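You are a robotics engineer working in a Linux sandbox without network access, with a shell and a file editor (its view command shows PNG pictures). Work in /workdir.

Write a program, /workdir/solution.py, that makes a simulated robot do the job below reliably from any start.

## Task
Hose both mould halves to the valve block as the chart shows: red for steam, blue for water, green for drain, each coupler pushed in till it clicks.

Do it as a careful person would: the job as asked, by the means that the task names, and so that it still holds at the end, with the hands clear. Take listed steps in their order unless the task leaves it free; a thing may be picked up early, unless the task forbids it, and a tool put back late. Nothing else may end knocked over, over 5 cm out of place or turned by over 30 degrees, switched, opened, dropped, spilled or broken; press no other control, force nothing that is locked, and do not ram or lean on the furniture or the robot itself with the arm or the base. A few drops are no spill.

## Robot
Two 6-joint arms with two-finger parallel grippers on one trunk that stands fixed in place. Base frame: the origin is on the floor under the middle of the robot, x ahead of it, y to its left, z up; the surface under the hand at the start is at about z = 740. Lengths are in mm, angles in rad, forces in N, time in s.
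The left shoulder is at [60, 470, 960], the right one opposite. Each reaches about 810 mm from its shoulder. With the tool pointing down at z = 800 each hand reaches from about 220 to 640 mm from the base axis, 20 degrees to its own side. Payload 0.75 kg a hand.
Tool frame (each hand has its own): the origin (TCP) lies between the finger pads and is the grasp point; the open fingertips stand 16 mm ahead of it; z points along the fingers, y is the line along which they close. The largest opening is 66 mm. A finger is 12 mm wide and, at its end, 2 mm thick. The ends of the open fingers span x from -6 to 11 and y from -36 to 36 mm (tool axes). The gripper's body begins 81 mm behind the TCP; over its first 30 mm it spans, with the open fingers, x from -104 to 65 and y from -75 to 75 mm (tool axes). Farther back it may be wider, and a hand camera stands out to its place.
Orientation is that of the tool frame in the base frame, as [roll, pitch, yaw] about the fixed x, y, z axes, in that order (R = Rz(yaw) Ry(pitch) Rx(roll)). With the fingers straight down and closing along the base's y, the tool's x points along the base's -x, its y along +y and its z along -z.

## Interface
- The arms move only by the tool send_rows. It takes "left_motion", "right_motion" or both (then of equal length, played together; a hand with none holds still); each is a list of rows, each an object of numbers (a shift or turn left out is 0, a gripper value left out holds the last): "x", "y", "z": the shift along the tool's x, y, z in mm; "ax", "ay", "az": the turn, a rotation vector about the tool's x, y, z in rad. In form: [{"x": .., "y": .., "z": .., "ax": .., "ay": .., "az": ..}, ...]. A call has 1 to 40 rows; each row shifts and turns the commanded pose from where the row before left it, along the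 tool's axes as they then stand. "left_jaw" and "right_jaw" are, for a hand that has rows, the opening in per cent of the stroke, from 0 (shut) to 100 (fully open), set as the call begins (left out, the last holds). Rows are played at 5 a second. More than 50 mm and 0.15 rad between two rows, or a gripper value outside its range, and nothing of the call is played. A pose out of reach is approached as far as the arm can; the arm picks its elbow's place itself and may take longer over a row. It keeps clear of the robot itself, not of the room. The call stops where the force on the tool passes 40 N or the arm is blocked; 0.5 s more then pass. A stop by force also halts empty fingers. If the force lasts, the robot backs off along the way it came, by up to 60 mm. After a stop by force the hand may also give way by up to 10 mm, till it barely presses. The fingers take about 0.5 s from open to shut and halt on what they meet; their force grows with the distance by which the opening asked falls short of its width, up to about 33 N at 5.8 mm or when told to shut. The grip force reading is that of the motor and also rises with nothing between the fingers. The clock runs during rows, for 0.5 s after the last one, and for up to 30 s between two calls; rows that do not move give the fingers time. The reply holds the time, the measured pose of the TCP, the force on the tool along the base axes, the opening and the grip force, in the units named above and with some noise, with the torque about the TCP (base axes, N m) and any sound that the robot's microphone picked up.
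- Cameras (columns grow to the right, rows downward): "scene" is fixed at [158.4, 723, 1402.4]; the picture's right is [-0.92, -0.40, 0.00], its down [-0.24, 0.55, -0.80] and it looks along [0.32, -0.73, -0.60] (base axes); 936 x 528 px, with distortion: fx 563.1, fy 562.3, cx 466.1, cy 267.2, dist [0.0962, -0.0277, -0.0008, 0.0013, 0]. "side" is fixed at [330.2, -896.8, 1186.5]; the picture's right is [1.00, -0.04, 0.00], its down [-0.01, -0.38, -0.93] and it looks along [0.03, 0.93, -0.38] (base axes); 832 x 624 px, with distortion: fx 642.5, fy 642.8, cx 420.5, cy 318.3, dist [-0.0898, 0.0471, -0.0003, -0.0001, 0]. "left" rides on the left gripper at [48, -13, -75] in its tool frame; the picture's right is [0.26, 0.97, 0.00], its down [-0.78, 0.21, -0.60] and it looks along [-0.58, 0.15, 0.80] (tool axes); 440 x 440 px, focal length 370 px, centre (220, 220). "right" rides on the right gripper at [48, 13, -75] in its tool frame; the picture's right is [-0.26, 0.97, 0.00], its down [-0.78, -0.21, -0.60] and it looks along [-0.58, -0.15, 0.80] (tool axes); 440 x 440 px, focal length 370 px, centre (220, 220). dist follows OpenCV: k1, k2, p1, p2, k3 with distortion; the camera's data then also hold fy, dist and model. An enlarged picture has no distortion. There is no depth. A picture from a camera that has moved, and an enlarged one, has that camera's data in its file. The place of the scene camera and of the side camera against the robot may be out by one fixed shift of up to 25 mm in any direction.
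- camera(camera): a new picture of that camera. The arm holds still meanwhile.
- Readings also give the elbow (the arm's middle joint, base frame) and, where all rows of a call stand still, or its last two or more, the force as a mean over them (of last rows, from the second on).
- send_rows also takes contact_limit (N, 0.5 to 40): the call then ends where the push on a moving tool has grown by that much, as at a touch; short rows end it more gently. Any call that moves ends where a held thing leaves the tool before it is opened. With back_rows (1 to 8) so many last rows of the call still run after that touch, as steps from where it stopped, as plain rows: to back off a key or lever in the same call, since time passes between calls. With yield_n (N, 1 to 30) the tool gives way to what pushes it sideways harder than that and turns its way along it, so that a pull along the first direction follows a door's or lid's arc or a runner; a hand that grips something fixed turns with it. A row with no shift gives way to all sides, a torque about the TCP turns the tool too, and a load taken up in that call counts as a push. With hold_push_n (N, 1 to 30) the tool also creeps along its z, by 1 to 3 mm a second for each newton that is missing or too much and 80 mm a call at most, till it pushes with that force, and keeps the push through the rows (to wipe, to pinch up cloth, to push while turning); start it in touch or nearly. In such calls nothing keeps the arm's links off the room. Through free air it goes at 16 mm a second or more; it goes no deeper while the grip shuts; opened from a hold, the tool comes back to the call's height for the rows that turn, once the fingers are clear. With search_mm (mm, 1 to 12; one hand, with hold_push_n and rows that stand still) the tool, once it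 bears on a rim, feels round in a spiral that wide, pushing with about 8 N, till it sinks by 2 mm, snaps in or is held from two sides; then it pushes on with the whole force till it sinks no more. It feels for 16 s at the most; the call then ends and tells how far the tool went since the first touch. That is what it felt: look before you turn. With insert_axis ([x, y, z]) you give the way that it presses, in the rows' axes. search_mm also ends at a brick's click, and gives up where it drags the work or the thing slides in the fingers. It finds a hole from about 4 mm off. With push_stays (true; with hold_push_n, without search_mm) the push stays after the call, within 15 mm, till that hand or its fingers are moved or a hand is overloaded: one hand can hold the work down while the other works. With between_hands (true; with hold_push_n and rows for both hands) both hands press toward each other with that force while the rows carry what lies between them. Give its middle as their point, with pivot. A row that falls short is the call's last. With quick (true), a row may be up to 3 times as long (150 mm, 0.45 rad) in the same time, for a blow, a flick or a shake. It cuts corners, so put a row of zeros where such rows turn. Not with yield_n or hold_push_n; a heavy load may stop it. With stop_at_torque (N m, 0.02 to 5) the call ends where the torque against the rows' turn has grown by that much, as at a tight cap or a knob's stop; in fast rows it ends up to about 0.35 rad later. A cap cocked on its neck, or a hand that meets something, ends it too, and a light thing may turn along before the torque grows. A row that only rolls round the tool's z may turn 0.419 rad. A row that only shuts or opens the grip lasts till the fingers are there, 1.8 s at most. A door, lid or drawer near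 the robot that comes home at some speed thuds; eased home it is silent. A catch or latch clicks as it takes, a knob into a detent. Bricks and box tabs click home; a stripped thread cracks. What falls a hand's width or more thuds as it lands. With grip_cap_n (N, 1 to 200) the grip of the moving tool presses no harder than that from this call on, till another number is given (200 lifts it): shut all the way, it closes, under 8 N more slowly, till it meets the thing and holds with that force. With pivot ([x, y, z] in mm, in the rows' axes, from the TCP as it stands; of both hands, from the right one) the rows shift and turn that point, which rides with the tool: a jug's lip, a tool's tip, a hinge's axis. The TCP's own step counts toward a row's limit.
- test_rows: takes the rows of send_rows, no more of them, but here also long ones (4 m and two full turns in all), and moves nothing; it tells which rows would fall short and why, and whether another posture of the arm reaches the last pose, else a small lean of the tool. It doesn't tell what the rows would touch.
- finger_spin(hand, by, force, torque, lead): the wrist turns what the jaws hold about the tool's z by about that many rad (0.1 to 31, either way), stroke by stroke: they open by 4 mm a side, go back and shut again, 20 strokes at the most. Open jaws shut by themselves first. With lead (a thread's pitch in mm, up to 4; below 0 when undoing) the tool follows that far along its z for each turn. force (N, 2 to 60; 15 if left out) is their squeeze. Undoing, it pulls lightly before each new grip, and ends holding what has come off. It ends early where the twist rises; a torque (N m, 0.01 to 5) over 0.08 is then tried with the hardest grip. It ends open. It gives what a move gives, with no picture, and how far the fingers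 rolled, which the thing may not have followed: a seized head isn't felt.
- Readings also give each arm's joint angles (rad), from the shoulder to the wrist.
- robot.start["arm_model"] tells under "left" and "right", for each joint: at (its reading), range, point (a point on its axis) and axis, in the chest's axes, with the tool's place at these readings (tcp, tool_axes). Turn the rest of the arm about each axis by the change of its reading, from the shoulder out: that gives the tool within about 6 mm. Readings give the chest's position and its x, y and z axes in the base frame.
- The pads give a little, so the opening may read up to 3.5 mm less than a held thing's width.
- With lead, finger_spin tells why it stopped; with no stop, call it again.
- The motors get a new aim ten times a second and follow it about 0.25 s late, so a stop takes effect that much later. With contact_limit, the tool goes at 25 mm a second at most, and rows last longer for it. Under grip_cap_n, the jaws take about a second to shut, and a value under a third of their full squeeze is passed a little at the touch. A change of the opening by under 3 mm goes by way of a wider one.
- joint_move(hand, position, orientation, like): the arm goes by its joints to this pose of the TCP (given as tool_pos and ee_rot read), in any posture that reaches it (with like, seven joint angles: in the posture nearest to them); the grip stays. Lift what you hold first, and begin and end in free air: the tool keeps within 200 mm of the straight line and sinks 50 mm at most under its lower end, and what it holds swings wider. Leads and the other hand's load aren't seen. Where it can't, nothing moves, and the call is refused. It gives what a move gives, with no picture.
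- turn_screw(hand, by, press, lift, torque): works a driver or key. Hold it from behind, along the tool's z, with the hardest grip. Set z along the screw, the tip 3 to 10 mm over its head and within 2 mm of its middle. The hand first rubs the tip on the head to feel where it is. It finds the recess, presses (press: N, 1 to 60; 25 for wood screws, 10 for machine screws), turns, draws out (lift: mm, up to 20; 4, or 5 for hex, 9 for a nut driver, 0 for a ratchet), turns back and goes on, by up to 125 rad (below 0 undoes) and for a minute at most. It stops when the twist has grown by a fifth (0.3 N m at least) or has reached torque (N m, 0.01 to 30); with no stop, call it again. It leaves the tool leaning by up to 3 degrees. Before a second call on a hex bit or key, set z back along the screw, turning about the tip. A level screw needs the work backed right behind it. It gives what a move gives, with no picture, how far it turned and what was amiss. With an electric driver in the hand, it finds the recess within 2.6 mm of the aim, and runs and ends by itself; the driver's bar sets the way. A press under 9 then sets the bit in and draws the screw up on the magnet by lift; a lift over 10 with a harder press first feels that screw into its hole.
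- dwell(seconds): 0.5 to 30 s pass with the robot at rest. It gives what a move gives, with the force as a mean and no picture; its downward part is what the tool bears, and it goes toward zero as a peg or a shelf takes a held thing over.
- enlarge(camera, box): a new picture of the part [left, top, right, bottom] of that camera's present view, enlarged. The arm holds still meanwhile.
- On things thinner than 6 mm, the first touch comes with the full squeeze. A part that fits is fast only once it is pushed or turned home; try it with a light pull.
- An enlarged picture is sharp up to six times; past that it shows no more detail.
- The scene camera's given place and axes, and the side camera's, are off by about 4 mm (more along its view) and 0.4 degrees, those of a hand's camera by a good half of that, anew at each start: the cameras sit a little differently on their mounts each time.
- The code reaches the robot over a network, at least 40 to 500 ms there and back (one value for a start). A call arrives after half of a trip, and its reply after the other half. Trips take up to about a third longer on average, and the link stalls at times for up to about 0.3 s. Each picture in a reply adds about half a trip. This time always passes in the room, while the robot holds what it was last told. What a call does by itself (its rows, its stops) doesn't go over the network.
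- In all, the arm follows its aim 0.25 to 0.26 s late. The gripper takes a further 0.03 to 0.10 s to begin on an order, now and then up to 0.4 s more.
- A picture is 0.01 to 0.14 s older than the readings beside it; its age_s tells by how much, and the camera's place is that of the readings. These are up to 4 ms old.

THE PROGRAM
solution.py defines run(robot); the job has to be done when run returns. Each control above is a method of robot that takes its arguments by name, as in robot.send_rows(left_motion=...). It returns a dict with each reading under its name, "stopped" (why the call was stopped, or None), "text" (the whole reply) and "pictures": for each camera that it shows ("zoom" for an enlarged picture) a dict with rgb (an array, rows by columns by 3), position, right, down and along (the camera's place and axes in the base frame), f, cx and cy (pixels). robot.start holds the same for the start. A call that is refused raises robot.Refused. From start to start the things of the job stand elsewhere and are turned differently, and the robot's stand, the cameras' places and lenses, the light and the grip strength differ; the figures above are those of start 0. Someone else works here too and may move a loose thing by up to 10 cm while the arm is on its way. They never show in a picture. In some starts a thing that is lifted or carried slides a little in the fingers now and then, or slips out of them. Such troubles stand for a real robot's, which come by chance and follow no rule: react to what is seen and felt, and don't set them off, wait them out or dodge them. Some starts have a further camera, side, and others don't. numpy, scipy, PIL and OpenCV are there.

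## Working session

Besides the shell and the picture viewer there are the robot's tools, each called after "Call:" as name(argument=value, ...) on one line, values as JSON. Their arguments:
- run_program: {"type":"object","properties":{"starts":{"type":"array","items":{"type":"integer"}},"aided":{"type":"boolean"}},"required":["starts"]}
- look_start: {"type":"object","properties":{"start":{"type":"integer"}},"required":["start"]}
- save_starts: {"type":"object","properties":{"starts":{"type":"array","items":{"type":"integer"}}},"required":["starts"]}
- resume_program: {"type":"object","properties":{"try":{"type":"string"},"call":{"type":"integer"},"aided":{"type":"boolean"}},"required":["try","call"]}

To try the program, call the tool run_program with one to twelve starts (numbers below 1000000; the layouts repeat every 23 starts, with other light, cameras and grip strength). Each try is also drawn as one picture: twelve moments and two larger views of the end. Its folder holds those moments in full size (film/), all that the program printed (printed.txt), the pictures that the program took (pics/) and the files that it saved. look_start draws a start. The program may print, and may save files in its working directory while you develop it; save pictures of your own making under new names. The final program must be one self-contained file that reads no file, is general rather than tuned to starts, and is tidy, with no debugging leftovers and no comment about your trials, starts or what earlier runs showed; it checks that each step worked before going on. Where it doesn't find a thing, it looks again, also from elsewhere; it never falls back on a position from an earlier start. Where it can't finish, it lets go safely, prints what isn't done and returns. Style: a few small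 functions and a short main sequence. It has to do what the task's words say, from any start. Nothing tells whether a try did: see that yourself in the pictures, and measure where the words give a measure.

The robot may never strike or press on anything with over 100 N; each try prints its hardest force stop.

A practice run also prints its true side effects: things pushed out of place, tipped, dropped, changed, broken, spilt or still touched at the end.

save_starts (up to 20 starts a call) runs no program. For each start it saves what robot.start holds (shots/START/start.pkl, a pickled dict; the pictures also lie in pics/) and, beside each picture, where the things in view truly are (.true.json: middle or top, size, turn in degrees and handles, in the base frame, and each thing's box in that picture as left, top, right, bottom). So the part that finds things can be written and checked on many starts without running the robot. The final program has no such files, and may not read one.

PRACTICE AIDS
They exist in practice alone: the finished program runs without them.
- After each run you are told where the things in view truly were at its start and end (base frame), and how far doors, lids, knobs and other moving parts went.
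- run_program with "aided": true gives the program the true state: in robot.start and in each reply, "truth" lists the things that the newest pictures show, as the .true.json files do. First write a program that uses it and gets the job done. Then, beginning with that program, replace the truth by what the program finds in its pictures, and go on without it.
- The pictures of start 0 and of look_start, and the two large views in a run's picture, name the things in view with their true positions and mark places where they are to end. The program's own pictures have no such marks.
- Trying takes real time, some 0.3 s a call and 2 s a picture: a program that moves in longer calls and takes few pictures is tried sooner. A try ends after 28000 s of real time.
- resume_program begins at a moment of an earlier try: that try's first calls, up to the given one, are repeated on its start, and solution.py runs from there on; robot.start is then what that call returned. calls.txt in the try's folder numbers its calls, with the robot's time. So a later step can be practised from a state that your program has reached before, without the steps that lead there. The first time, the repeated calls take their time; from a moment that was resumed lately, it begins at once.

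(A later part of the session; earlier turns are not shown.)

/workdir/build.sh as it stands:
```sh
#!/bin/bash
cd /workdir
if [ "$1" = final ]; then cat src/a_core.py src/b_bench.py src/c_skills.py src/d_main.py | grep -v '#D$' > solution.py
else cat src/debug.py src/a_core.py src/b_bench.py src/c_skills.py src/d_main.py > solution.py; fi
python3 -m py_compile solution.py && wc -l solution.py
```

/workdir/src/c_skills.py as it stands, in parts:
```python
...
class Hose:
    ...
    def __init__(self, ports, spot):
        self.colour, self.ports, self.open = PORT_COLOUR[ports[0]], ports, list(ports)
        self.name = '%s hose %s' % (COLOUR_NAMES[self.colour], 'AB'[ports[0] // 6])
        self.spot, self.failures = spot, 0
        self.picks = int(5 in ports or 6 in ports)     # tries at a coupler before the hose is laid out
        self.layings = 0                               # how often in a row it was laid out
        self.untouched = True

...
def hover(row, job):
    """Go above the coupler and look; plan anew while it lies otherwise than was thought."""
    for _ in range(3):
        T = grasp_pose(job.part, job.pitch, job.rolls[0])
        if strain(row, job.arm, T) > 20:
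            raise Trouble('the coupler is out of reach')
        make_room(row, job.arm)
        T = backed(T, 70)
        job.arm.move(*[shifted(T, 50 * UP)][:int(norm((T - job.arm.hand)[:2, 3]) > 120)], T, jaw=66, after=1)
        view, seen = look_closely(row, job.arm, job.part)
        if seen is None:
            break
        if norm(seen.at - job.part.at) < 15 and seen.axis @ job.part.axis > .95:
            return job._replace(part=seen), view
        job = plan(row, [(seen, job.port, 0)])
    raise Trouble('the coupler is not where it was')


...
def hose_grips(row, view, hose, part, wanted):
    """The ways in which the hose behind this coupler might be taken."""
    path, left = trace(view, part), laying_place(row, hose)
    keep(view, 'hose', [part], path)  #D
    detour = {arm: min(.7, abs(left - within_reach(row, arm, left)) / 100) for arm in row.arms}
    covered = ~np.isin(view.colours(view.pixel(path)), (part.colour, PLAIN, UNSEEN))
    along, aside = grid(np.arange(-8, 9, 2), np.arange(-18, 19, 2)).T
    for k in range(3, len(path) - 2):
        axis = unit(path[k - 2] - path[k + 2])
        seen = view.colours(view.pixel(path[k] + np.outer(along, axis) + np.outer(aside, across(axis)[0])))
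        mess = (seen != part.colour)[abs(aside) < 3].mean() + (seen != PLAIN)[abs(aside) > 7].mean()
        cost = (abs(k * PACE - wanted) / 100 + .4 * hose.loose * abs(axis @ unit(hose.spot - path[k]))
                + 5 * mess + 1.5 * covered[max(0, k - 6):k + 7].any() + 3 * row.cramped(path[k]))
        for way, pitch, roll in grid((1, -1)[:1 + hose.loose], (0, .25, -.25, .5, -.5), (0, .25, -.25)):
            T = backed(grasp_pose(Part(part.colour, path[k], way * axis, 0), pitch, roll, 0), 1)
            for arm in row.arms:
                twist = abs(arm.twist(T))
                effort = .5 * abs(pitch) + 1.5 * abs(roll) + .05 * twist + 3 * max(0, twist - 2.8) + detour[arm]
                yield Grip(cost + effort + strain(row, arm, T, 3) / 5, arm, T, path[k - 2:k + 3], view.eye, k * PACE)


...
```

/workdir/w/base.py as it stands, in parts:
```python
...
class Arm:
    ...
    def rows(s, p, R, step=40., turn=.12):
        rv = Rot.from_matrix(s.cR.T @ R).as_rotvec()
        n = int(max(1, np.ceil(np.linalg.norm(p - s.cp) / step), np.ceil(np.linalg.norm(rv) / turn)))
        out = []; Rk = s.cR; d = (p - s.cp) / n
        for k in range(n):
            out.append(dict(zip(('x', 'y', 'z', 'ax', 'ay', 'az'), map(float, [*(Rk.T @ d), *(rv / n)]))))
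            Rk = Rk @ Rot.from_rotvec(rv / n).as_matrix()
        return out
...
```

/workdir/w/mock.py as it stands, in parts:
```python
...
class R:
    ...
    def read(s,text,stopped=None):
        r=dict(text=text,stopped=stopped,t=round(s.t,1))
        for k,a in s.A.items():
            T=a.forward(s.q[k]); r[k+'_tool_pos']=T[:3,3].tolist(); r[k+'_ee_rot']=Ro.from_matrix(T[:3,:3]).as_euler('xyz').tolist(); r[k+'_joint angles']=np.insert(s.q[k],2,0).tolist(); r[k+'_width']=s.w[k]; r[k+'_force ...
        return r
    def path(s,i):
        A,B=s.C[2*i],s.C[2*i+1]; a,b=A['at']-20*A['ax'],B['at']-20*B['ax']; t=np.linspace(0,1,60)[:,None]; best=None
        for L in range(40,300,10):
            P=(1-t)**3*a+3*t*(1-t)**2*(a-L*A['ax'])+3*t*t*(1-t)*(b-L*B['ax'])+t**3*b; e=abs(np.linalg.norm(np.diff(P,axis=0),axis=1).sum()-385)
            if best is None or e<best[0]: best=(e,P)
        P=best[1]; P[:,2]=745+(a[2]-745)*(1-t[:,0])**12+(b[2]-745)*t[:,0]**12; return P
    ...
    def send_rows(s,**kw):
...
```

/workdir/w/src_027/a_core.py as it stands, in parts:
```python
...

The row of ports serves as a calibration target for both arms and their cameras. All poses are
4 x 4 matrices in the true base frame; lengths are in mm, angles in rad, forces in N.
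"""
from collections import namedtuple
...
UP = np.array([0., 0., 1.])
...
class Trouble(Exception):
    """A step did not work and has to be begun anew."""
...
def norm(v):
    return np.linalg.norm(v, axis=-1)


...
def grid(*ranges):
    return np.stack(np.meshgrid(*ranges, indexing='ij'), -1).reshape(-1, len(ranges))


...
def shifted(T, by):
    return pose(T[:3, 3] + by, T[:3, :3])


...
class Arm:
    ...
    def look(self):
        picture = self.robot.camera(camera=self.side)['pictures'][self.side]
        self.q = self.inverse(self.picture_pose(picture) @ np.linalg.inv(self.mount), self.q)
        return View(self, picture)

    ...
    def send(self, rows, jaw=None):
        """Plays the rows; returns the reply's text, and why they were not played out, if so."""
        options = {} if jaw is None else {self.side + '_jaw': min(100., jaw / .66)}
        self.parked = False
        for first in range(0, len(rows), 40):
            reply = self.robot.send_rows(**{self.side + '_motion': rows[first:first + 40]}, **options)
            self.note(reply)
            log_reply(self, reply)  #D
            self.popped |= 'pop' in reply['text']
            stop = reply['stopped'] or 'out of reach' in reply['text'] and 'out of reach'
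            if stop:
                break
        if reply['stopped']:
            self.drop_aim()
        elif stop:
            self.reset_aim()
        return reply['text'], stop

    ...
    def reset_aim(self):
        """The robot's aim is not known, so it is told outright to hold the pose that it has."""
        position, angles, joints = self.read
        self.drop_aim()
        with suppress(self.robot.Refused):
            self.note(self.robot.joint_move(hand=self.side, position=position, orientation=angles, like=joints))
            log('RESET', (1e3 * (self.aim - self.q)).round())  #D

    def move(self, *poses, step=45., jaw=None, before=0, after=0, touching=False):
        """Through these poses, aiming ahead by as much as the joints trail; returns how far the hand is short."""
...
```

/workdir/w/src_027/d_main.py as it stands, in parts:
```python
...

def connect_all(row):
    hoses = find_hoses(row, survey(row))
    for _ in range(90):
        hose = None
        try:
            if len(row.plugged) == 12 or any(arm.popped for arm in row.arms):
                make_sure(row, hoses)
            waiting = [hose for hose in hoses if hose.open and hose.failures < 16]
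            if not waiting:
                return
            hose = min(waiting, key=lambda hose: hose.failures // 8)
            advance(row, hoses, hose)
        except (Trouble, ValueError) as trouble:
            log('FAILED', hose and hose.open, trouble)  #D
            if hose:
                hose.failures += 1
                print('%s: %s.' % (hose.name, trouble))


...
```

View /tmp/s.jpg

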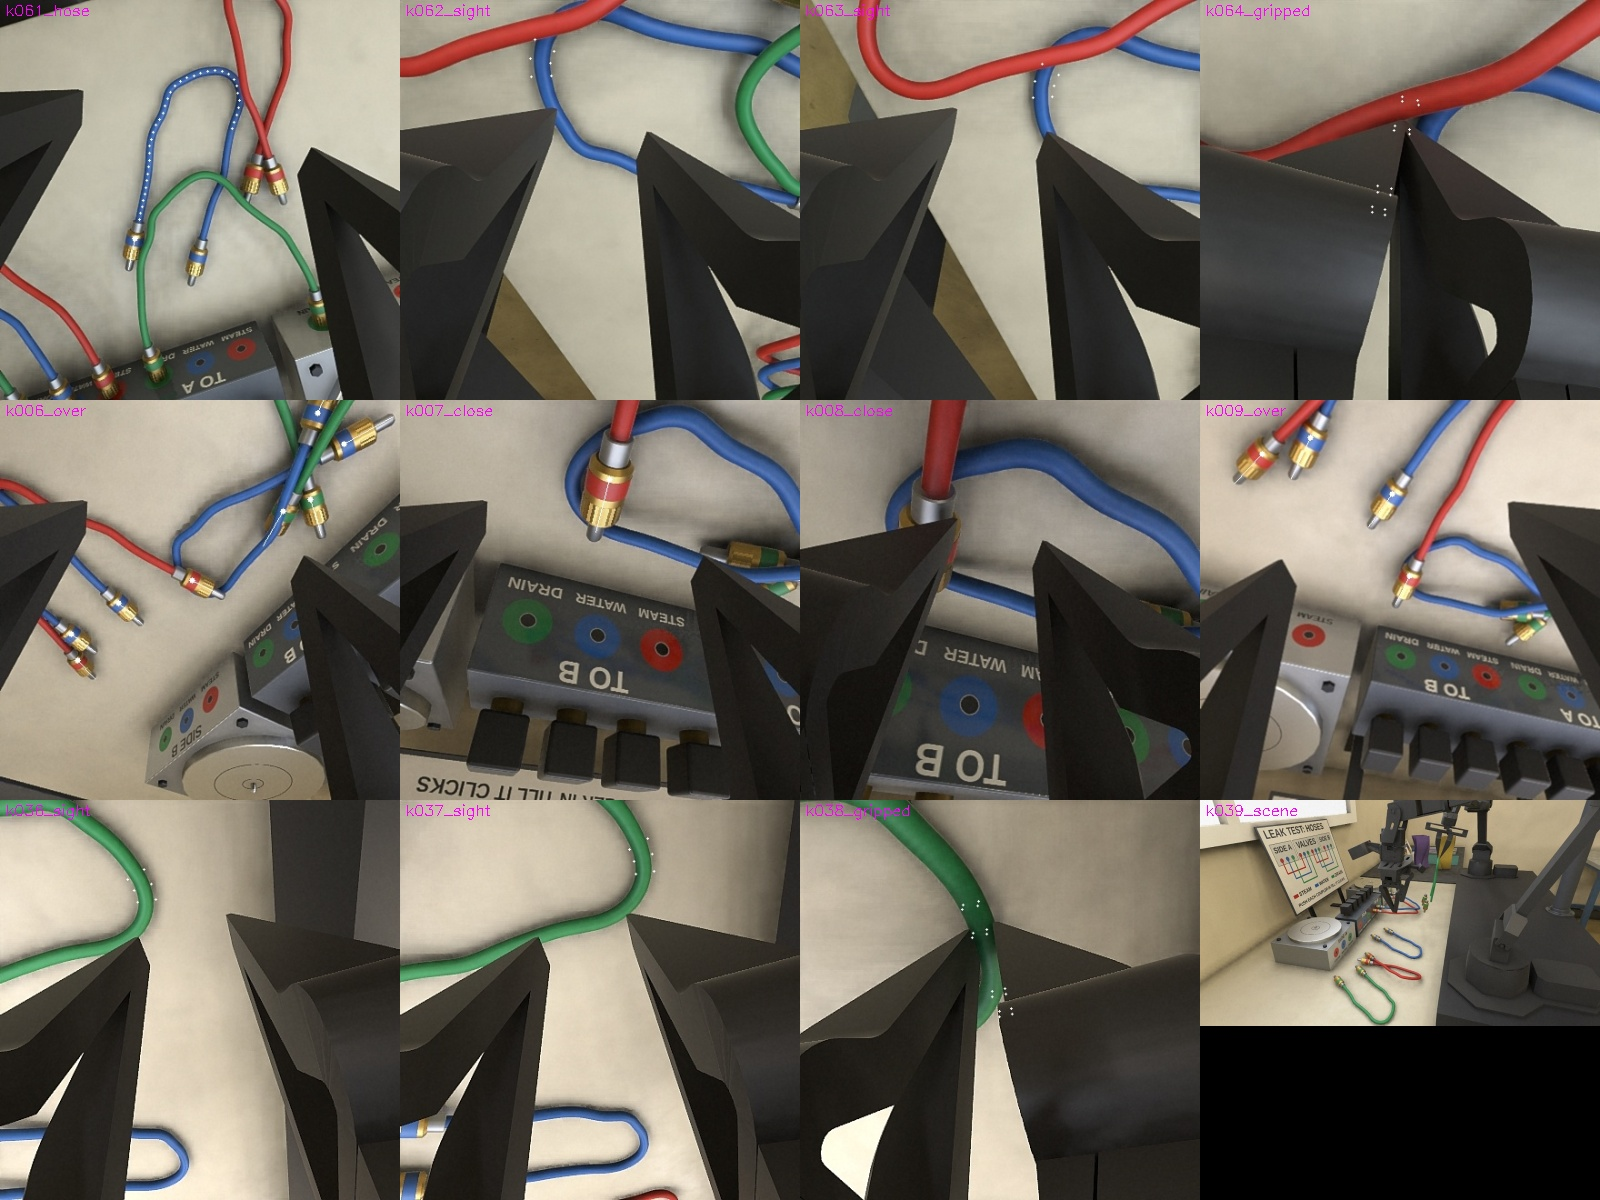

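```bash
cd /workdir && python3 - <<'E'
def sub(p, old, new):
    s=open(p).read(); assert s.count(old)==1, (p, old, s.count(old)); open(p,'w').write(s.replace(old,new))
a,c,d='src/a_core.py','src/c_skills.py','src/d_main.py'
sub(a,'''The row of ports serves as a calibration target for both arms and their cameras. All poses are
4 x 4 matrices in the true base frame; lengths are in mm, angles in rad, forces in N.
''','''The hand cameras survey the bench, and the row of ports serves to calibrate both arms. Then, hose by hose:
look for its free couplers, lay it out if it lies badly, take a coupler, line it up with its port by sight
and push it home. A step that fails is begun anew from a fresh look. At the end all ports are inspected.

Poses are 4 x 4 matrices in the true base frame; lengths are in mm, angles in rad, forces in N.
''')
sub(a,'''            reply = self.robot.send_rows(**{self.side + '_motion': rows[first:first + 40]}, **options)
''','''            try:
                reply = self.robot.send_rows(**{self.side + '_motion': rows[first:first + 40]}, **options)
            except self.robot.Refused:
                self.reset_aim()
                raise Trouble('a move was refused') from None
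''')
sub(c,'''        job.arm.move(*[shifted(T, 50 * UP)][:int(norm((T - job.arm.hand)[:2, 3]) > 120)], T, jaw=66, after=1)
''','''        way = [shifted(T, 50 * UP), T] if norm((T - job.arm.hand)[:2, 3]) > 120 else [T]
        job.arm.move(*way, jaw=66, after=1)
''')
sub(c,'''grid((1, -1)[:1 + hose.loose], (0, .25, -.25, .5, -.5), (0, .25, -.25))''','''grid((1, -1) if hose.loose else (1,), (0, .25, -.25, .5, -.5), (0, .25, -.25))''')
sub(c,'''        self.picks = int(5 in ports or 6 in ports)     # tries at a coupler before the hose is laid out
        self.layings = 0                               # how often in a row it was laid out
''','''        innermost = 5 in ports or 6 in ports
        self.picks = int(innermost)      # tries at a coupler before the hose is laid out
        self.layings = 0                 # how often in a row it was laid out
''')
sub(d,'''def connect_all(row):
''','''def connect_all(row):
    """Work through the hoses; one that keeps failing waits for the others and is given up in the end."""
''')
E
./build.sh && for s in 1 2; do timeout 250 python3 w/mock.py $s 2>&1 | tail -1; done; timeout 300 python3 w/mock.py 5 chaos 2>&1 | tail -4; ./build.sh final; awk 'length>120' solution.py | wc -l; grep -n "#D\|log(\|keep(\|snap(\|open(\|print(" solution.py; python3 - <<'E'
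import ast,collections
src=open('/workdir/solution.py').read(); t=ast.parse(src)
names=collections.Counter()
for n in ast.walk(t):
    if isinstance(n,ast.Name) and isinstance(n.ctx,ast.Load): names[n.id]+=1
    if isinstance(n,ast.Attribute) and isinstance(n.ctx,ast.Load): names[n.attr]+=1
for n in ast.walk(t):
    if isinstance(n,(ast.FunctionDef,ast.ClassDef)) and not names[n.name] and not n.name.startswith('__'): print('unused def',n.name)
    if isinstance(n,ast.Attribute) and isinstance(n.ctx,ast.Store) and not names[n.attr]: print('unused attr',n.attr)
    if isinstance(n,ast.FunctionDef):
        loads={x.id for x in ast.walk(n) if isinstance(x,ast.Name) and isinstance(x.ctx,ast.Load)}
        stores={x.id for x in ast.walk(n) if isinstance(x,ast.Name) and isinstance(x.ctx,ast.Store)}|{a.arg for a in n.args.args}
        u=stores-loads-{'_','self'}
        if u: print('unused local',n.name,u)
for n in t.body:
    if isinstance(n,ast.Assign):
        for x in ast.walk(n.targets[0]):
            if isinstance(x,ast.Name) and not names[x.id]: print('unused global',x.id)
print(sorted(((n.end_lineno-n.lineno+1,n.name) for n in ast.walk(t) if isinstance(n,ast.FunctionDef)),reverse=True)[:12])
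E
```

```text
1486 solution.py
ports [0, 1, 2, 3, 4, 5, 6, 7, 8, 9, 10, 11] colours ok True robot t 525 real 19
ports [0, 1, 2, 3, 4, 5, 6, 7, 8, 9, 10, 11] colours ok True robot t 493 real 17
  File "/workdir/w/mock.py", line 6, in <module>
    seed=int(sys.argv[1]); chaos=float(sys.argv[2]) if len(sys.argv)>2 else 0; rng=np.random.default_rng(seed)
                                 ~~~~~^^^^^^^^^^^^^
ValueError: could not convert string to float: 'chaos'
1413 solution.py
0
135:        a, b = np.log(lifted[..., 0] / lifted[..., 1]), np.log(lifted[..., 2] / lifted[..., 1])
1393:                print('%s: %s.' % (hose.name, trouble))
1399:            print('Not done: %s is not connected.' % port_name(port))
1401:            print('Not done: %s is not fully home.' % port_name(port))
1409:        print('Stopped early: %s.' % trouble)
unused local disc_outline {'eye'}
unused def run
[(32, 'fit'), (31, 'lay_out'), (29, 'survey'), (27, 'take'), (27, '__init__'), (26, 'seat'), (23, 'solve'), (23, 'find_couplers'), (23, 'connect_end'), (22, 'move'), (22, 'find_held'), (22, 'advance')]
```

```bash
cd /workdir && ./build.sh && (timeout 280 python3 w/mock.py 5 0.05 2>&1 | tail -4; timeout 280 python3 w/mock.py 6 0.2 2>&1 | tail -4); ./build.sh final; rm -rf w/src_028; cp -r src w/src_028; cp solution.py w/final_028.py; head -45 solution.py
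```

```text
1486 solution.py
  File "/workdir/solution.py", line 513, in reset_aim
    self.note(self.robot.joint_move(hand=self.side, position=position, orientation=angles, like=joints))
              ^^^^^^^^^^^^^^^^^^^^^
AttributeError: 'R' object has no attribute 'joint_move'
blue hose A: the coupler slipped out of the fingers.
blue hose A: the fingers closed on 0 mm, which is no coupler.

ports [0, 1, 2, 3, 4, 5, 6, 7, 8, 9, 10, 11] colours ok True robot t 726 real 29
1413 solution.py
"""Hose both mould halves to the valve block, colour to colour, each coupler pushed in till it clicks.

The hand cameras survey the bench, and the row of ports serves to calibrate both arms. Then, hose by hose:
look for its free couplers, lay it out if it lies badly, take a coupler, line it up with its port by sight
and push it home. A step that fails is begun anew from a fresh look. At the end all ports are inspected.

Poses are 4 x 4 matrices in the true base frame; lengths are in mm, angles in rad, forces in N.
"""
from collections import namedtuple
from contextlib import suppress

import cv2
import numpy as np
from scipy import ndimage
from scipy.optimize import least_squares
from scipy.spatial.transform import Rotation

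UP = np.array([0., 0., 1.])
TABLE = 740.
AXIS_Z = TABLE + 9.5                 # height of a lying coupler's axis
HOSE_Z = TABLE + 5.
PORT_Z = TABLE + 40.
OWN, PLAIN, RED, BLUE, GREEN, BRASS, UNSEEN = range(-1, 6)
COLOUR_NAMES = {RED: 'red', BLUE: 'blue', GREEN: 'green'}
HUES = np.array([[0, 0, 0], [.82, -.41, -.41], [-.62, -.15, .77], [-.68, .73, -.05], [.56, .23, -.79]])

# The twelve ports from left to right: mould A, valves to A, valves to B, mould B.
PORT_ALONG = np.array([310, 260, 210, 118, 72, 26, -26, -72, -118, -210, -260, -310.])
PORT_COLOUR = np.array([RED, BLUE, GREEN] * 4)
PORT_BLOCK = np.array([0] * 3 + [1] * 6 + [2] * 3)
GROUP_NAMES = ('mould A', 'valve to A', 'valve to B', 'mould B')
DISC_RADIUS = 15.5
HOSE_ORDER = ((6, 9), (7, 10), (8, 11), (2, 5), (1, 4), (0, 3))    # the two ports of each hose, inner ones first

# A coupler is measured along its axis from the middle of its colour band.
TIP = 35.5
NIPPLE = 15.
TAIL = 22.
HOSE_LENGTH = 385.
PACE = 7.                            # between the points of a traced hose

STIFFNESS = np.array([100., 350., 390., 50., 140., 10.])   # of the joints, N m / rad
REACH = 585.                         # from shoulder to wrist, with the elbow still bent
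WRIST = 200.                         # from wrist to TCP
```

Call:
run_program(starts=[300,301,302,303,304,305,306,307,308,309,310,311])

```text
start 300: the program ran to its end; ended at 720 s after 478 calls; force stops 0; side effects: none; picture: runs/028_start300/film.png
truly, at the start (base frame, mm): green hose middle [403.0, 380.0, 745.0]; green coupler middle [521.0, 403.0, 749.0], turned -96.0 degrees; green coupler middle [514.0, 331.0, 749.0], turned -96.0 degrees; red hose middle [384.0, 288.0, 745.0]; red coupler middle [505.0, 282.0, 749.0], turned -110.0 degrees; red coupler middle [480.0, 215.0, 749.0], turned -110.0 degrees; blue hose middle [368.0, 141.0, 745.0]; blue coupler middle [486.0, 166.0, 749.0], turned -95.0 degrees; blue coupler middle [479.0, 94.0, 749.0], turned -95.0 degrees; green hose middle [362.0, -21.0, 745.0]; green coupler middle [479.0, 10.0, 749.0], turned -93.0 degrees; green coupler middle [475.0, -62.0, 749.0], turned -92.0 degrees; blue hose middle [311.0, -184.0, 745.0]; blue coupler middle [429.0, -161.0, 749.0], turned -96.0 degrees; blue coupler middle [422.0, -232.0, 749.0], turned -96.0 degrees; red hose middle [353.0, -318.0, 745.0]
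truly, at the end (base frame, mm): green hose middle [449.0, 147.0, 763.0]; green coupler middle [556.0, 239.0, 780.0], turned -89.0 degrees; green coupler middle [556.0, 57.0, 780.0], turned -92.0 degrees; red hose middle [450.0, 243.0, 768.0]; red coupler middle [556.0, 340.0, 780.0], turned -89.0 degrees; red coupler middle [556.0, 149.0, 780.0], turned -91.0 degrees; blue hose middle [449.0, 195.0, 765.0]; blue coupler middle [556.0, 289.0, 780.0], turned -89.0 degrees; blue coupler middle [556.0, 103.0, 780.0], turned -91.0 degrees; green hose middle [449.0, -185.0, 768.0]; green coupler middle [556.0, -89.0, 780.0], turned -89.0 degrees; green coupler middle [556.0, -280.0, 780.0], turned -91.0 degrees; blue hose middle [449.0, -136.0, 766.0]; blue coupler middle [556.0, -43.0, 780.0], turned -88.0 degrees; blue coupler middle [556.0, -230.0, 780.0], turned -91.0 degrees; red hose middle [450.0, -88.0, 762.0]

start 301: the program ran to its end; ended at 782 s after 529 calls; force stops 0; side effects: none; picture: runs/028_start301/film.png
truly, at the start (base frame, mm): green hose middle [295.0, 344.0, 749.0]; green coupler middle [407.0, 381.0, 749.0], turned -89.0 degrees; green coupler middle [412.0, 319.0, 749.0], turned -85.0 degrees; red hose middle [275.0, 275.0, 748.0]; red coupler middle [387.0, 245.0, 750.0], turned -123.0 degrees; red coupler middle [361.0, 187.0, 749.0], turned -120.0 degrees; blue hose middle [267.0, 20.0, 748.0]; blue coupler middle [362.0, 95.0, 749.0], turned -68.0 degrees; blue coupler middle [382.0, 40.0, 750.0], turned -62.0 degrees; green hose middle [345.0, -23.0, 745.0]; green coupler middle [465.0, -12.0, 749.0], turned -102.0 degrees; green coupler middle [451.0, -83.0, 749.0], turned -102.0 degrees; blue hose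 middle [262.0, -197.0, 745.0]; blue coupler middle [381.0, -182.0, 749.0], turned -100.0 degrees; blue coupler middle [369.0, -253.0, 749.0], turned -100.0 degrees; red hose middle [332.0, -349.0, 745.0]
truly, at the end (base frame, mm): green hose middle [399.0, 97.0, 765.0]; green coupler middle [506.0, 189.0, 780.0], turned -88.0 degrees; green coupler middle [506.0, 7.0, 780.0], turned -92.0 degrees; red hose middle [399.0, 195.0, 774.0]; red coupler middle [506.0, 99.0, 780.0], turned 89.0 degrees; red coupler middle [506.0, 290.0, 780.0], turned 91.0 degrees; blue hose middle [399.0, 145.0, 767.0]; blue coupler middle [506.0, 239.0, 780.0], turned -89.0 degrees; blue coupler middle [506.0, 53.0, 780.0], turned -92.0 degrees; green hose middle [399.0, -235.0, 769.0]; green coupler middle [506.0, -138.0, 780.0], turned -89.0 degrees; green coupler middle [506.0, -330.0, 780.0], turned -91.0 degrees; blue hose middle [399.0, -186.0, 766.0]; blue coupler middle [506.0, -92.0, 780.0], turned -89.0 degrees; blue coupler middle [506.0, -279.0, 780.0], turned -91.0 degrees; red hose middle [399.0, -139.0, 764.0]
blue hose B: something is in the way of the fingers.

start 302: the program ran to its end; ended at 579 s after 510 calls; force stops 0; side effects: none; picture: runs/028_start302/film.png
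truly, at the start (base frame, mm): green hose middle [385.0, 455.0, 745.0]; green coupler middle [503.0, 429.0, 749.0], turned -120.0 degrees; green coupler middle [467.0, 366.0, 749.0], turned -120.0 degrees; red hose middle [343.0, 137.0, 745.0]; red coupler middle [445.0, 202.0, 749.0], turned -75.0 degrees; red coupler middle [464.0, 133.0, 749.0], turned -75.0 degrees; blue hose middle [334.0, -28.0, 745.0]; blue coupler middle [394.0, 76.0, 749.0], turned -47.0 degrees; blue coupler middle [442.0, 25.0, 749.0], turned -46.0 degrees; green hose middle [345.0, -49.0, 753.0]; green coupler middle [458.0, -74.0, 750.0], turned -118.0 degrees; green coupler middle [447.0, -99.0, 750.0], turned -99.0 degrees; blue hose middle [350.0, -294.0, 745.0]; blue coupler middle [439.0, -213.0, 749.0], turned -65.0 degrees; blue coupler middle [469.0, -278.0, 749.0], turned -65.0 degrees; red hose middle [331.0, -420.0, 745.0]
truly, at the end (base frame, mm): green hose middle [399.0, 97.0, 763.0]; green coupler middle [506.0, 190.0, 780.0], turned -89.0 degrees; green coupler middle [506.0, 7.0, 780.0], turned -92.0 degrees; red hose middle [399.0, 194.0, 769.0]; red coupler middle [506.0, 290.0, 780.0], turned -89.0 degrees; red coupler middle [506.0, 99.0, 780.0], turned -92.0 degrees; blue hose middle [399.0, 144.0, 766.0]; blue coupler middle [506.0, 240.0, 780.0], turned -89.0 degrees; blue coupler middle [506.0, 53.0, 780.0], turned -92.0 degrees; green hose middle [399.0, -235.0, 768.0]; green coupler middle [506.0, -138.0, 780.0], turned -88.0 degrees; green coupler middle [506.0, -329.0, 780.0], turned -91.0 degrees; blue hose middle [399.0, -186.0, 765.0]; blue coupler middle [506.0, -92.0, 780.0], turned -88.0 degrees; blue coupler middle [506.0, -279.0, 780.0],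 turned -91.0 degrees; red hose middle [399.0, -139.0, 763.0]

start 303: the program ran to its end; ended at 612 s after 518 calls; force stops 0; side effects: none; picture: runs/028_start303/film.png
truly, at the start (base frame, mm): green hose middle [307.0, 491.0, 745.0]; green coupler middle [421.0, 530.0, 749.0], turned -89.0 degrees; green coupler middle [423.0, 458.0, 749.0], turned -88.0 degrees; red hose middle [362.0, 367.0, 745.0]; red coupler middle [472.0, 416.0, 749.0], turned -83.0 degrees; red coupler middle [480.0, 345.0, 749.0], turned -83.0 degrees; blue hose middle [399.0, 181.0, 745.0]; blue coupler middle [507.0, 234.0, 749.0], turned -81.0 degrees; blue coupler middle [518.0, 163.0, 749.0], turned -81.0 degrees; green hose middle [342.0, 74.0, 745.0]; green coupler middle [457.0, 104.0, 749.0], turned -92.0 degrees; green coupler middle [456.0, 33.0, 749.0], turned -93.0 degrees; blue hose middle [399.0, -38.0, 745.0]; blue coupler middle [518.0, -59.0, 749.0], turned -118.0 degrees; blue coupler middle [484.0, -123.0, 749.0], turned -117.0 degrees; red hose middle [382.0, -259.0, 745.0]
truly, at the end (base frame, mm): green hose middle [449.0, 247.0, 766.0]; green coupler middle [556.0, 340.0, 780.0], turned -89.0 degrees; green coupler middle [556.0, 157.0, 780.0], turned -92.0 degrees; red hose middle [449.0, 343.0, 769.0]; red coupler middle [556.0, 440.0, 780.0], turned -89.0 degrees; red coupler middle [556.0, 249.0, 780.0], turned -91.0 degrees; blue hose middle [449.0, 295.0, 767.0]; blue coupler middle [556.0, 390.0, 780.0], turned -89.0 degrees; blue coupler middle [556.0, 203.0, 780.0], turned -92.0 degrees; green hose middle [450.0, -84.0, 768.0]; green coupler middle [556.0, 12.0, 780.0], turned -88.0 degrees; green coupler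 middle [556.0, -179.0, 780.0], turned -91.0 degrees; blue hose middle [449.0, -36.0, 767.0]; blue coupler middle [556.0, 58.0, 780.0], turned -88.0 degrees; blue coupler middle [556.0, -129.0, 780.0], turned -91.0 degrees; red hose middle [449.0, 12.0, 766.0]
red hose B: the coupler has slid in the fingers.

start 304: the program ran to its end; ended at 583 s after 503 calls; force stops 0; side effects: none; picture: runs/028_start304/film.png
truly, at the start (base frame, mm): green hose middle [318.0, 417.0, 745.0]; green coupler middle [435.0, 390.0, 749.0], turned -120.0 degrees; green coupler middle [399.0, 328.0, 749.0], turned -120.0 degrees; red hose middle [283.0, 165.0, 745.0]; red coupler middle [370.0, 248.0, 749.0], turned -64.0 degrees; red coupler middle [402.0, 184.0, 749.0], turned -64.0 degrees; blue hose middle [280.0, 69.0, 745.0]; blue coupler middle [388.0, 121.0, 749.0], turned -82.0 degrees; blue coupler middle [399.0, 49.0, 749.0], turned -82.0 degrees; green hose middle [272.0, -45.0, 745.0]; green coupler middle [386.0, -6.0, 749.0], turned -88.0 degrees; green coupler middle [388.0, -78.0, 749.0], turned -88.0 degrees; blue hose middle [270.0, -165.0, 745.0]; blue coupler middle [384.0, -126.0, 749.0], turned -88.0 degrees; blue coupler middle [386.0, -198.0, 749.0], turned -88.0 degrees; red hose middle [353.0, -304.0, 745.0]
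truly, at the end (base frame, mm): green hose middle [399.0, 146.0, 765.0]; green coupler middle [506.0, 239.0, 780.0], turned -89.0 degrees; green coupler middle [506.0, 57.0, 780.0], turned -92.0 degrees; red hose middle [399.0, 244.0, 768.0]; red coupler middle [506.0, 340.0, 780.0], turned -89.0 degrees; red coupler middle [506.0, 149.0, 780.0], turned -92.0 degrees; blue hose middle [399.0, 195.0, 766.0]; blue coupler middle [506.0, 289.0, 780.0], turned -88.0 degrees; blue coupler middle [506.0, 103.0, 780.0], turned -92.0 degrees; green hose middle [399.0, -185.0, 771.0]; green coupler middle [506.0, -89.0, 780.0], turned -88.0 degrees; green coupler middle [506.0, -279.0, 780.0], turned -91.0 degrees; blue hose middle [399.0, -137.0, 767.0]; blue coupler middle [506.0, -43.0, 780.0], turned -89.0 degrees; blue coupler middle [506.0, -229.0, 780.0], turned -92.0 degrees; red hose middle [399.0, -90.0, 763.0]
blue hose B: a move was stopped.
blue hose B: the hose is not where it was.

start 305: the program ran to its end; ended at 727 s after 488 calls; force stops 0; side effects: none; picture: runs/028_start305/film.png
truly, at the start (base frame, mm): green hose middle [352.0, 516.0, 745.0]; green coupler middle [467.0, 480.0, 749.0], turned -125.0 degrees; green coupler middle [425.0, 421.0, 749.0], turned -125.0 degrees; red hose middle [322.0, 394.0, 753.0]; red coupler middle [428.0, 375.0, 751.0], turned 92.0 degrees; red coupler middle [425.0, 345.0, 750.0], turned 52.0 degrees; blue hose middle [331.0, 247.0, 745.0]; blue coupler middle [447.0, 223.0, 749.0], turned -119.0 degrees; blue coupler middle [415.0, 160.0, 749.0], turned -120.0 degrees; green hose middle [315.0, 34.0, 745.0]; green coupler middle [432.0, 64.0, 749.0], turned -92.0 degrees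; green coupler middle [428.0, -8.0, 749.0], turned -92.0 degrees; blue hose middle [259.0, -114.0, 745.0]; blue coupler middle [379.0, -104.0, 749.0], turned -103.0 degrees; blue coupler middle [363.0, -174.0, 749.0], turned -103.0 degrees; red hose middle [432.0, -360.0, 745.0]
truly, at the end (base frame, mm): green hose middle [399.0, 197.0, 765.0]; green coupler middle [506.0, 289.0, 780.0], turned -89.0 degrees; green coupler middle [506.0, 107.0, 780.0], turned -91.0 degrees; red hose middle [399.0, 296.0, 777.0]; red coupler middle [506.0, 199.0, 780.0], turned 88.0 degrees; red coupler middle [506.0, 390.0, 780.0], turned 91.0 degrees; blue hose middle [399.0, 245.0, 769.0]; blue coupler middle [506.0, 340.0, 780.0], turned -89.0 degrees; blue coupler middle [506.0, 152.0, 780.0], turned -91.0 degrees; green hose middle [399.0, -135.0, 769.0]; green coupler middle [506.0, -39.0, 780.0], turned -88.0 degrees; green coupler middle [506.0, -230.0, 780.0], turned -91.0 degrees; blue hose middle [399.0, -86.0, 766.0]; blue coupler middle [506.0, 7.0, 780.0], turned -88.0 degrees; blue coupler middle [506.0, -179.0, 780.0], turned -91.0 degrees; red hose middle [399.0, -37.0, 766.0]

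start 306: the program ran to its end; ended at 856 s after 528 calls; force stops 0; side effects: none; picture: runs/028_start306/film.png
truly, at the start (base frame, mm): green hose middle [305.0, 534.0, 745.0]; green coupler middle [423.0, 559.0, 749.0], turned -95.0 degrees; green coupler middle [416.0, 487.0, 749.0], turned -95.0 degrees; red hose middle [362.0, 371.0, 745.0]; red coupler middle [458.0, 452.0, 749.0], turned -67.0 degrees; red coupler middle [482.0, 364.0, 749.0], turned -74.0 degrees; blue hose middle [423.0, 95.0, 764.0]; blue coupler middle [414.0, 203.0, 751.0], turned -159.0 degrees; blue coupler middle [447.0, 202.0, 751.0], turned 158.0 degrees; green hose middle [388.0, 220.0, 757.0]; green coupler middle [464.0, 146.0, 751.0], turned 62.0 degrees; green coupler middle [448.0, 124.0, 753.0], turned 14.0 degrees; blue hose middle [261.0, -38.0, 745.0]; blue coupler middle [382.0, -40.0, 749.0], turned -108.0 degrees; blue coupler middle [359.0, -109.0, 749.0], turned -108.0 degrees; red hose middle [285.0, -229.0, 745.0]
truly, at the end (base frame, mm): green hose middle [399.0, 247.0, 766.0]; green coupler middle [506.0, 339.0, 780.0], turned -89.0 degrees; green coupler middle [506.0, 157.0, 780.0], turned -92.0 degrees; red hose middle [399.0, 343.0, 770.0]; red coupler middle [506.0, 439.0, 780.0], turned -89.0 degrees; red coupler middle [506.0, 249.0, 780.0], turned -91.0 degrees; blue hose middle [399.0, 297.0, 771.0]; blue coupler middle [506.0, 203.0, 780.0], turned 88.0 degrees; blue coupler middle [506.0, 389.0, 780.0], turned 91.0 degrees; green hose middle [399.0, -84.0, 774.0]; green coupler middle [506.0, -180.0, 780.0], turned 89.0 degrees; green coupler middle [506.0, 11.0, 780.0], turned 92.0 degrees; blue hose middle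 [399.0, -35.0, 768.0]; blue coupler middle [506.0, 57.0, 780.0], turned -88.0 degrees; blue coupler middle [506.0, -129.0, 780.0], turned -91.0 degrees; red hose middle [399.0, 12.0, 765.0]

start 307: the program ran to its end; ended at 606 s after 494 calls; force stops 0; side effects: none; picture: runs/028_start307/film.png
truly, at the start (base frame, mm): green hose middle [308.0, 451.0, 745.0]; green coupler middle [404.0, 524.0, 749.0], turned -70.0 degrees; green coupler middle [429.0, 457.0, 749.0], turned -70.0 degrees; red hose middle [399.0, 314.0, 745.0]; red coupler middle [514.0, 349.0, 749.0], turned -90.0 degrees; red coupler middle [513.0, 277.0, 749.0], turned -90.0 degrees; blue hose middle [376.0, 203.0, 745.0]; blue coupler middle [496.0, 210.0, 749.0], turned -104.0 degrees; blue coupler middle [479.0, 140.0, 749.0], turned -104.0 degrees; green hose middle [348.0, 46.0, 745.0]; green coupler middle [464.0, 79.0, 749.0], turned -92.0 degrees; green coupler middle [462.0, 7.0, 749.0], turned -92.0 degrees; blue hose middle [364.0, -109.0, 745.0]; blue coupler middle [466.0, -44.0, 749.0], turned -75.0 degrees; blue coupler middle [485.0, -113.0, 749.0], turned -75.0 degrees; red hose middle [377.0, -239.0, 745.0]
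truly, at the end (base frame, mm): green hose middle [449.0, 247.0, 763.0]; green coupler middle [556.0, 339.0, 780.0], turned -89.0 degrees; green coupler middle [556.0, 157.0, 780.0], turned -91.0 degrees; red hose middle [449.0, 342.0, 768.0]; red coupler middle [556.0, 439.0, 780.0], turned -89.0 degrees; red coupler middle [556.0, 248.0, 780.0], turned -91.0 degrees; blue hose middle [449.0, 294.0, 766.0]; blue coupler middle [556.0, 389.0, 780.0], turned -88.0 degrees; blue coupler middle [556.0, 202.0, 780.0], turned -91.0 degrees; green hose middle [449.0, -84.0, 771.0]; green coupler middle [556.0, 11.0, 780.0], turned -88.0 degrees; green coupler middle [556.0, -180.0, 780.0], turned -91.0 degrees; blue hose middle [448.0, -36.0, 770.0]; blue coupler middle [556.0, 57.0, 780.0], turned -88.0 degrees; blue coupler middle [556.0, -129.0, 780.0], turned -91.0 degrees; red hose middle [449.0, 13.0, 767.0]

start 308: the program ran to its end; ended at 643 s after 507 calls; force stops 0; side effects: none; picture: runs/028_start308/film.png
truly, at the start (base frame, mm): green hose middle [285.0, 275.0, 748.0]; green coupler middle [386.0, 339.0, 749.0], turned -75.0 degrees; green coupler middle [404.0, 272.0, 750.0], turned -74.0 degrees; red hose middle [305.0, 204.0, 748.0]; red coupler middle [421.0, 182.0, 750.0], turned -117.0 degrees; red coupler middle [400.0, 135.0, 749.0], turned -109.0 degrees; blue hose middle [323.0, 29.0, 745.0]; blue coupler middle [432.0, 74.0, 749.0], turned -86.0 degrees; blue coupler middle [442.0, 3.0, 749.0], turned -86.0 degrees; green hose middle [326.0, -75.0, 745.0]; green coupler middle [445.0, -50.0, 749.0], turned -95.0 degrees; green coupler middle [435.0, -121.0, 749.0], turned -95.0 degrees; blue hose middle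 [266.0, -242.0, 745.0]; blue coupler middle [363.0, -171.0, 749.0], turned -71.0 degrees; blue coupler middle [387.0, -239.0, 749.0], turned -71.0 degrees; red hose middle [382.0, -464.0, 745.0]
truly, at the end (base frame, mm): green hose middle [398.0, 97.0, 766.0]; green coupler middle [506.0, 189.0, 780.0], turned -88.0 degrees; green coupler middle [506.0, 7.0, 780.0], turned -92.0 degrees; red hose middle [399.0, 196.0, 776.0]; red coupler middle [506.0, 99.0, 780.0], turned 88.0 degrees; red coupler middle [506.0, 290.0, 780.0], turned 91.0 degrees; blue hose middle [399.0, 144.0, 770.0]; blue coupler middle [506.0, 239.0, 780.0], turned -88.0 degrees; blue coupler middle [506.0, 53.0, 780.0], turned -92.0 degrees; green hose middle [399.0, -234.0, 770.0]; green coupler middle [506.0, -139.0, 780.0], turned -88.0 degrees; green coupler middle [506.0, -330.0, 780.0], turned -91.0 degrees; blue hose middle [399.0, -186.0, 768.0]; blue coupler middle [506.0, -93.0, 780.0], turned -89.0 degrees; blue coupler middle [506.0, -279.0, 780.0], turned -91.0 degrees; red hose middle [399.0, -140.0, 765.0]

start 309: the program ran to its end; ended at 676 s after 481 calls; force stops 0; side effects: none; picture: runs/028_start309/film.png
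truly, at the start (base frame, mm): green hose middle [482.0, 466.0, 745.0]; green coupler middle [600.0, 489.0, 749.0], turned -96.0 degrees; green coupler middle [592.0, 418.0, 749.0], turned -96.0 degrees; red hose middle [345.0, 184.0, 749.0]; red coupler middle [446.0, 244.0, 749.0], turned -75.0 degrees; red coupler middle [463.0, 192.0, 750.0], turned -70.0 degrees; blue hose middle [372.0, 108.0, 748.0]; blue coupler middle [489.0, 97.0, 750.0], turned -112.0 degrees; blue coupler middle [475.0, 53.0, 749.0], turned -102.0 degrees; green hose middle [319.0, -15.0, 745.0]; green coupler middle [438.0, 3.0, 749.0], turned -99.0 degrees; green coupler middle [427.0, -68.0, 749.0], turned -98.0 degrees; blue hose middle [287.0, -200.0, 745.0]; blue coupler middle [379.0, -123.0, 749.0], turned -67.0 degrees; blue coupler middle [407.0, -189.0, 749.0], turned -67.0 degrees; red hose middle [316.0, -298.0, 745.0]
truly, at the end (base frame, mm): green hose middle [449.0, 147.0, 765.0]; green coupler middle [556.0, 240.0, 780.0], turned -89.0 degrees; green coupler middle [556.0, 57.0, 780.0], turned -92.0 degrees; red hose middle [449.0, 243.0, 769.0]; red coupler middle [556.0, 340.0, 780.0], turned -89.0 degrees; red coupler middle [556.0, 149.0, 780.0], turned -92.0 degrees; blue hose middle [449.0, 195.0, 767.0]; blue coupler middle [556.0, 289.0, 780.0], turned -89.0 degrees; blue coupler middle [556.0, 102.0, 780.0], turned -91.0 degrees; green hose middle [449.0, -184.0, 769.0]; green coupler middle [556.0, -88.0, 780.0], turned -89.0 degrees; green coupler middle [556.0, -280.0, 780.0], turned -91.0 degrees; blue hose middle [449.0, -135.0, 767.0]; blue coupler middle [556.0, -42.0, 780.0], turned -89.0 degrees; blue coupler middle [556.0, -229.0, 780.0],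 turned -91.0 degrees; red hose middle [449.0, -88.0, 765.0]

start 310: the program ran to its end; ended at 741 s after 508 calls; force stops 0; side effects: none; picture: runs/028_start310/film.png
truly, at the start (base frame, mm): green hose middle [363.0, 540.0, 745.0]; green coupler middle [483.0, 553.0, 749.0], turned -101.0 degrees; green coupler middle [469.0, 482.0, 749.0], turned -101.0 degrees; red hose middle [378.0, 335.0, 745.0]; red coupler middle [496.0, 360.0, 749.0], turned -95.0 degrees; red coupler middle [489.0, 288.0, 749.0], turned -95.0 degrees; blue hose middle [342.0, 185.0, 745.0]; blue coupler middle [456.0, 226.0, 749.0], turned -87.0 degrees; blue coupler middle [459.0, 154.0, 749.0], turned -87.0 degrees; green hose middle [336.0, 15.0, 745.0]; green coupler middle [421.0, 97.0, 749.0], turned -64.0 degrees; green coupler middle [456.0, 34.0, 749.0], turned -64.0 degrees; blue hose middle [348.0, -88.0, 745.0]; blue coupler middle [458.0, -35.0, 749.0], turned -81.0 degrees; blue coupler middle [465.0, -107.0, 749.0], turned -81.0 degrees; red hose middle [272.0, -260.0, 745.0]
truly, at the end (base frame, mm): green hose middle [449.0, 248.0, 763.0]; green coupler middle [556.0, 340.0, 780.0], turned -89.0 degrees; green coupler middle [556.0, 157.0, 780.0], turned -91.0 degrees; red hose middle [450.0, 343.0, 768.0]; red coupler middle [556.0, 440.0, 780.0], turned -90.0 degrees; red coupler middle [556.0, 249.0, 780.0], turned -91.0 degrees; blue hose middle [450.0, 294.0, 766.0]; blue coupler middle [556.0, 390.0, 780.0], turned -89.0 degrees; blue coupler middle [556.0, 203.0, 780.0], turned -91.0 degrees; green hose middle [449.0, -84.0, 769.0]; green coupler middle [556.0, 11.0, 780.0], turned -88.0 degrees; green coupler middle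 [556.0, -180.0, 780.0], turned -91.0 degrees; blue hose middle [449.0, -36.0, 768.0]; blue coupler middle [556.0, 57.0, 780.0], turned -88.0 degrees; blue coupler middle [556.0, -129.0, 780.0], turned -91.0 degrees; red hose middle [448.0, 12.0, 768.0]
red hose A: the coupler has slid in the fingers.

start 311: the program ran to its end; ended at 690 s after 549 calls; force stops 0; side effects: none; picture: runs/028_start311/film.png
truly, at the start (base frame, mm): green hose middle [387.0, 450.0, 745.0]; green coupler middle [469.0, 539.0, 749.0], turned -60.0 degrees; green coupler middle [505.0, 476.0, 749.0], turned -60.0 degrees; red hose middle [288.0, 322.0, 745.0]; red coupler middle [394.0, 378.0, 749.0], turned -80.0 degrees; red coupler middle [407.0, 307.0, 749.0], turned -80.0 degrees; blue hose middle [377.0, 130.0, 745.0]; blue coupler middle [415.0, 249.0, 749.0], turned -36.0 degrees; blue coupler middle [491.0, 182.0, 750.0], turned -48.0 degrees; green hose middle [436.0, 192.0, 764.0]; green coupler middle [519.0, 130.0, 750.0], turned 65.0 degrees; green coupler middle [506.0, 102.0, 751.0], turned 23.0 degrees; blue hose middle [279.0, -67.0, 745.0]; blue coupler middle [391.0, -23.0, 749.0], turned -86.0 degrees; blue coupler middle [397.0, -94.0, 749.0], turned -86.0 degrees; red hose middle [305.0, -262.0, 745.0]
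truly, at the end (base frame, mm): green hose middle [449.0, 247.0, 764.0]; green coupler middle [556.0, 340.0, 780.0], turned -89.0 degrees; green coupler middle [556.0, 157.0, 780.0], turned -91.0 degrees; red hose middle [449.0, 343.0, 767.0]; red coupler middle [556.0, 439.0, 780.0], turned -88.0 degrees; red coupler middle [556.0, 248.0, 780.0], turned -91.0 degrees; blue hose middle [449.0, 294.0, 766.0]; blue coupler middle [556.0, 389.0, 779.0], turned -89.0 degrees; blue coupler middle [556.0, 203.0, 780.0], turned -92.0 degrees; green hose middle [449.0, -84.0, 774.0]; green coupler middle [556.0, -179.0, 780.0], turned 89.0 degrees; green coupler middle [556.0, 11.0, 780.0], turned 92.0 degrees; blue hose middle [449.0, -36.0, 767.0]; blue coupler middle [556.0, 57.0, 780.0], turned -88.0 degrees; blue coupler middle [556.0, -129.0, 780.0], turned -91.0 degrees; red hose middle [449.0, 11.0, 764.0]
```

```bash
cd /workdir/runs && ls 028_start304 028_start304/pics | head -12; ls 028_start304/pics | tail -10; grep -n -i "stopped\|left the tool\|thud\|pop" 028_start3*/calls.txt | cut -c1-260 | head -20; head -5 028_start304/calls.txt | cut -c1-300; cat > ../w/redb.py <<'E'
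import sys,glob,cv2,numpy as np,os
sys.path.insert(0,'/workdir/w'); from sheet import sheet
ims=[]
for d in sys.argv[2:]:
    fs=sorted(glob.glob(d+'/pics/*.png'),key=lambda f:int(os.path.basename(f).split('_')[0]))
    for f in fs[-2:]:
        im=cv2.imread(f)[40:330,30:410].copy(); cv2.putText(im,d[-3:],(5,22),0,.8,(255,0,255),2); ims.append(im)
while len(ims)%4: ims.append(0*ims[0])
cv2.imwrite(sys.argv[1],np.vstack([np.hstack(ims[i:i+4]) for i in range(0,len(ims),4)]))
E
python3 ../w/redb.py /tmp/s.jpg 028_start3*
```

```text
028_start304:
calls.txt
film
film.png
pics
printed.txt
solution.py

028_start304/pics:
000_left.json
000_left.png
000_right.json
528_left.json
528_left.png
543_left.json
543_left.png
545_left.json
545_left.png
548_right.json
548_right.png
550_right.json
550_right.png
1 2.6 s send_rows
2 2.7 s camera
3 2.9 s camera
4 4.8 s send_rows
5 4.9 s camera
```

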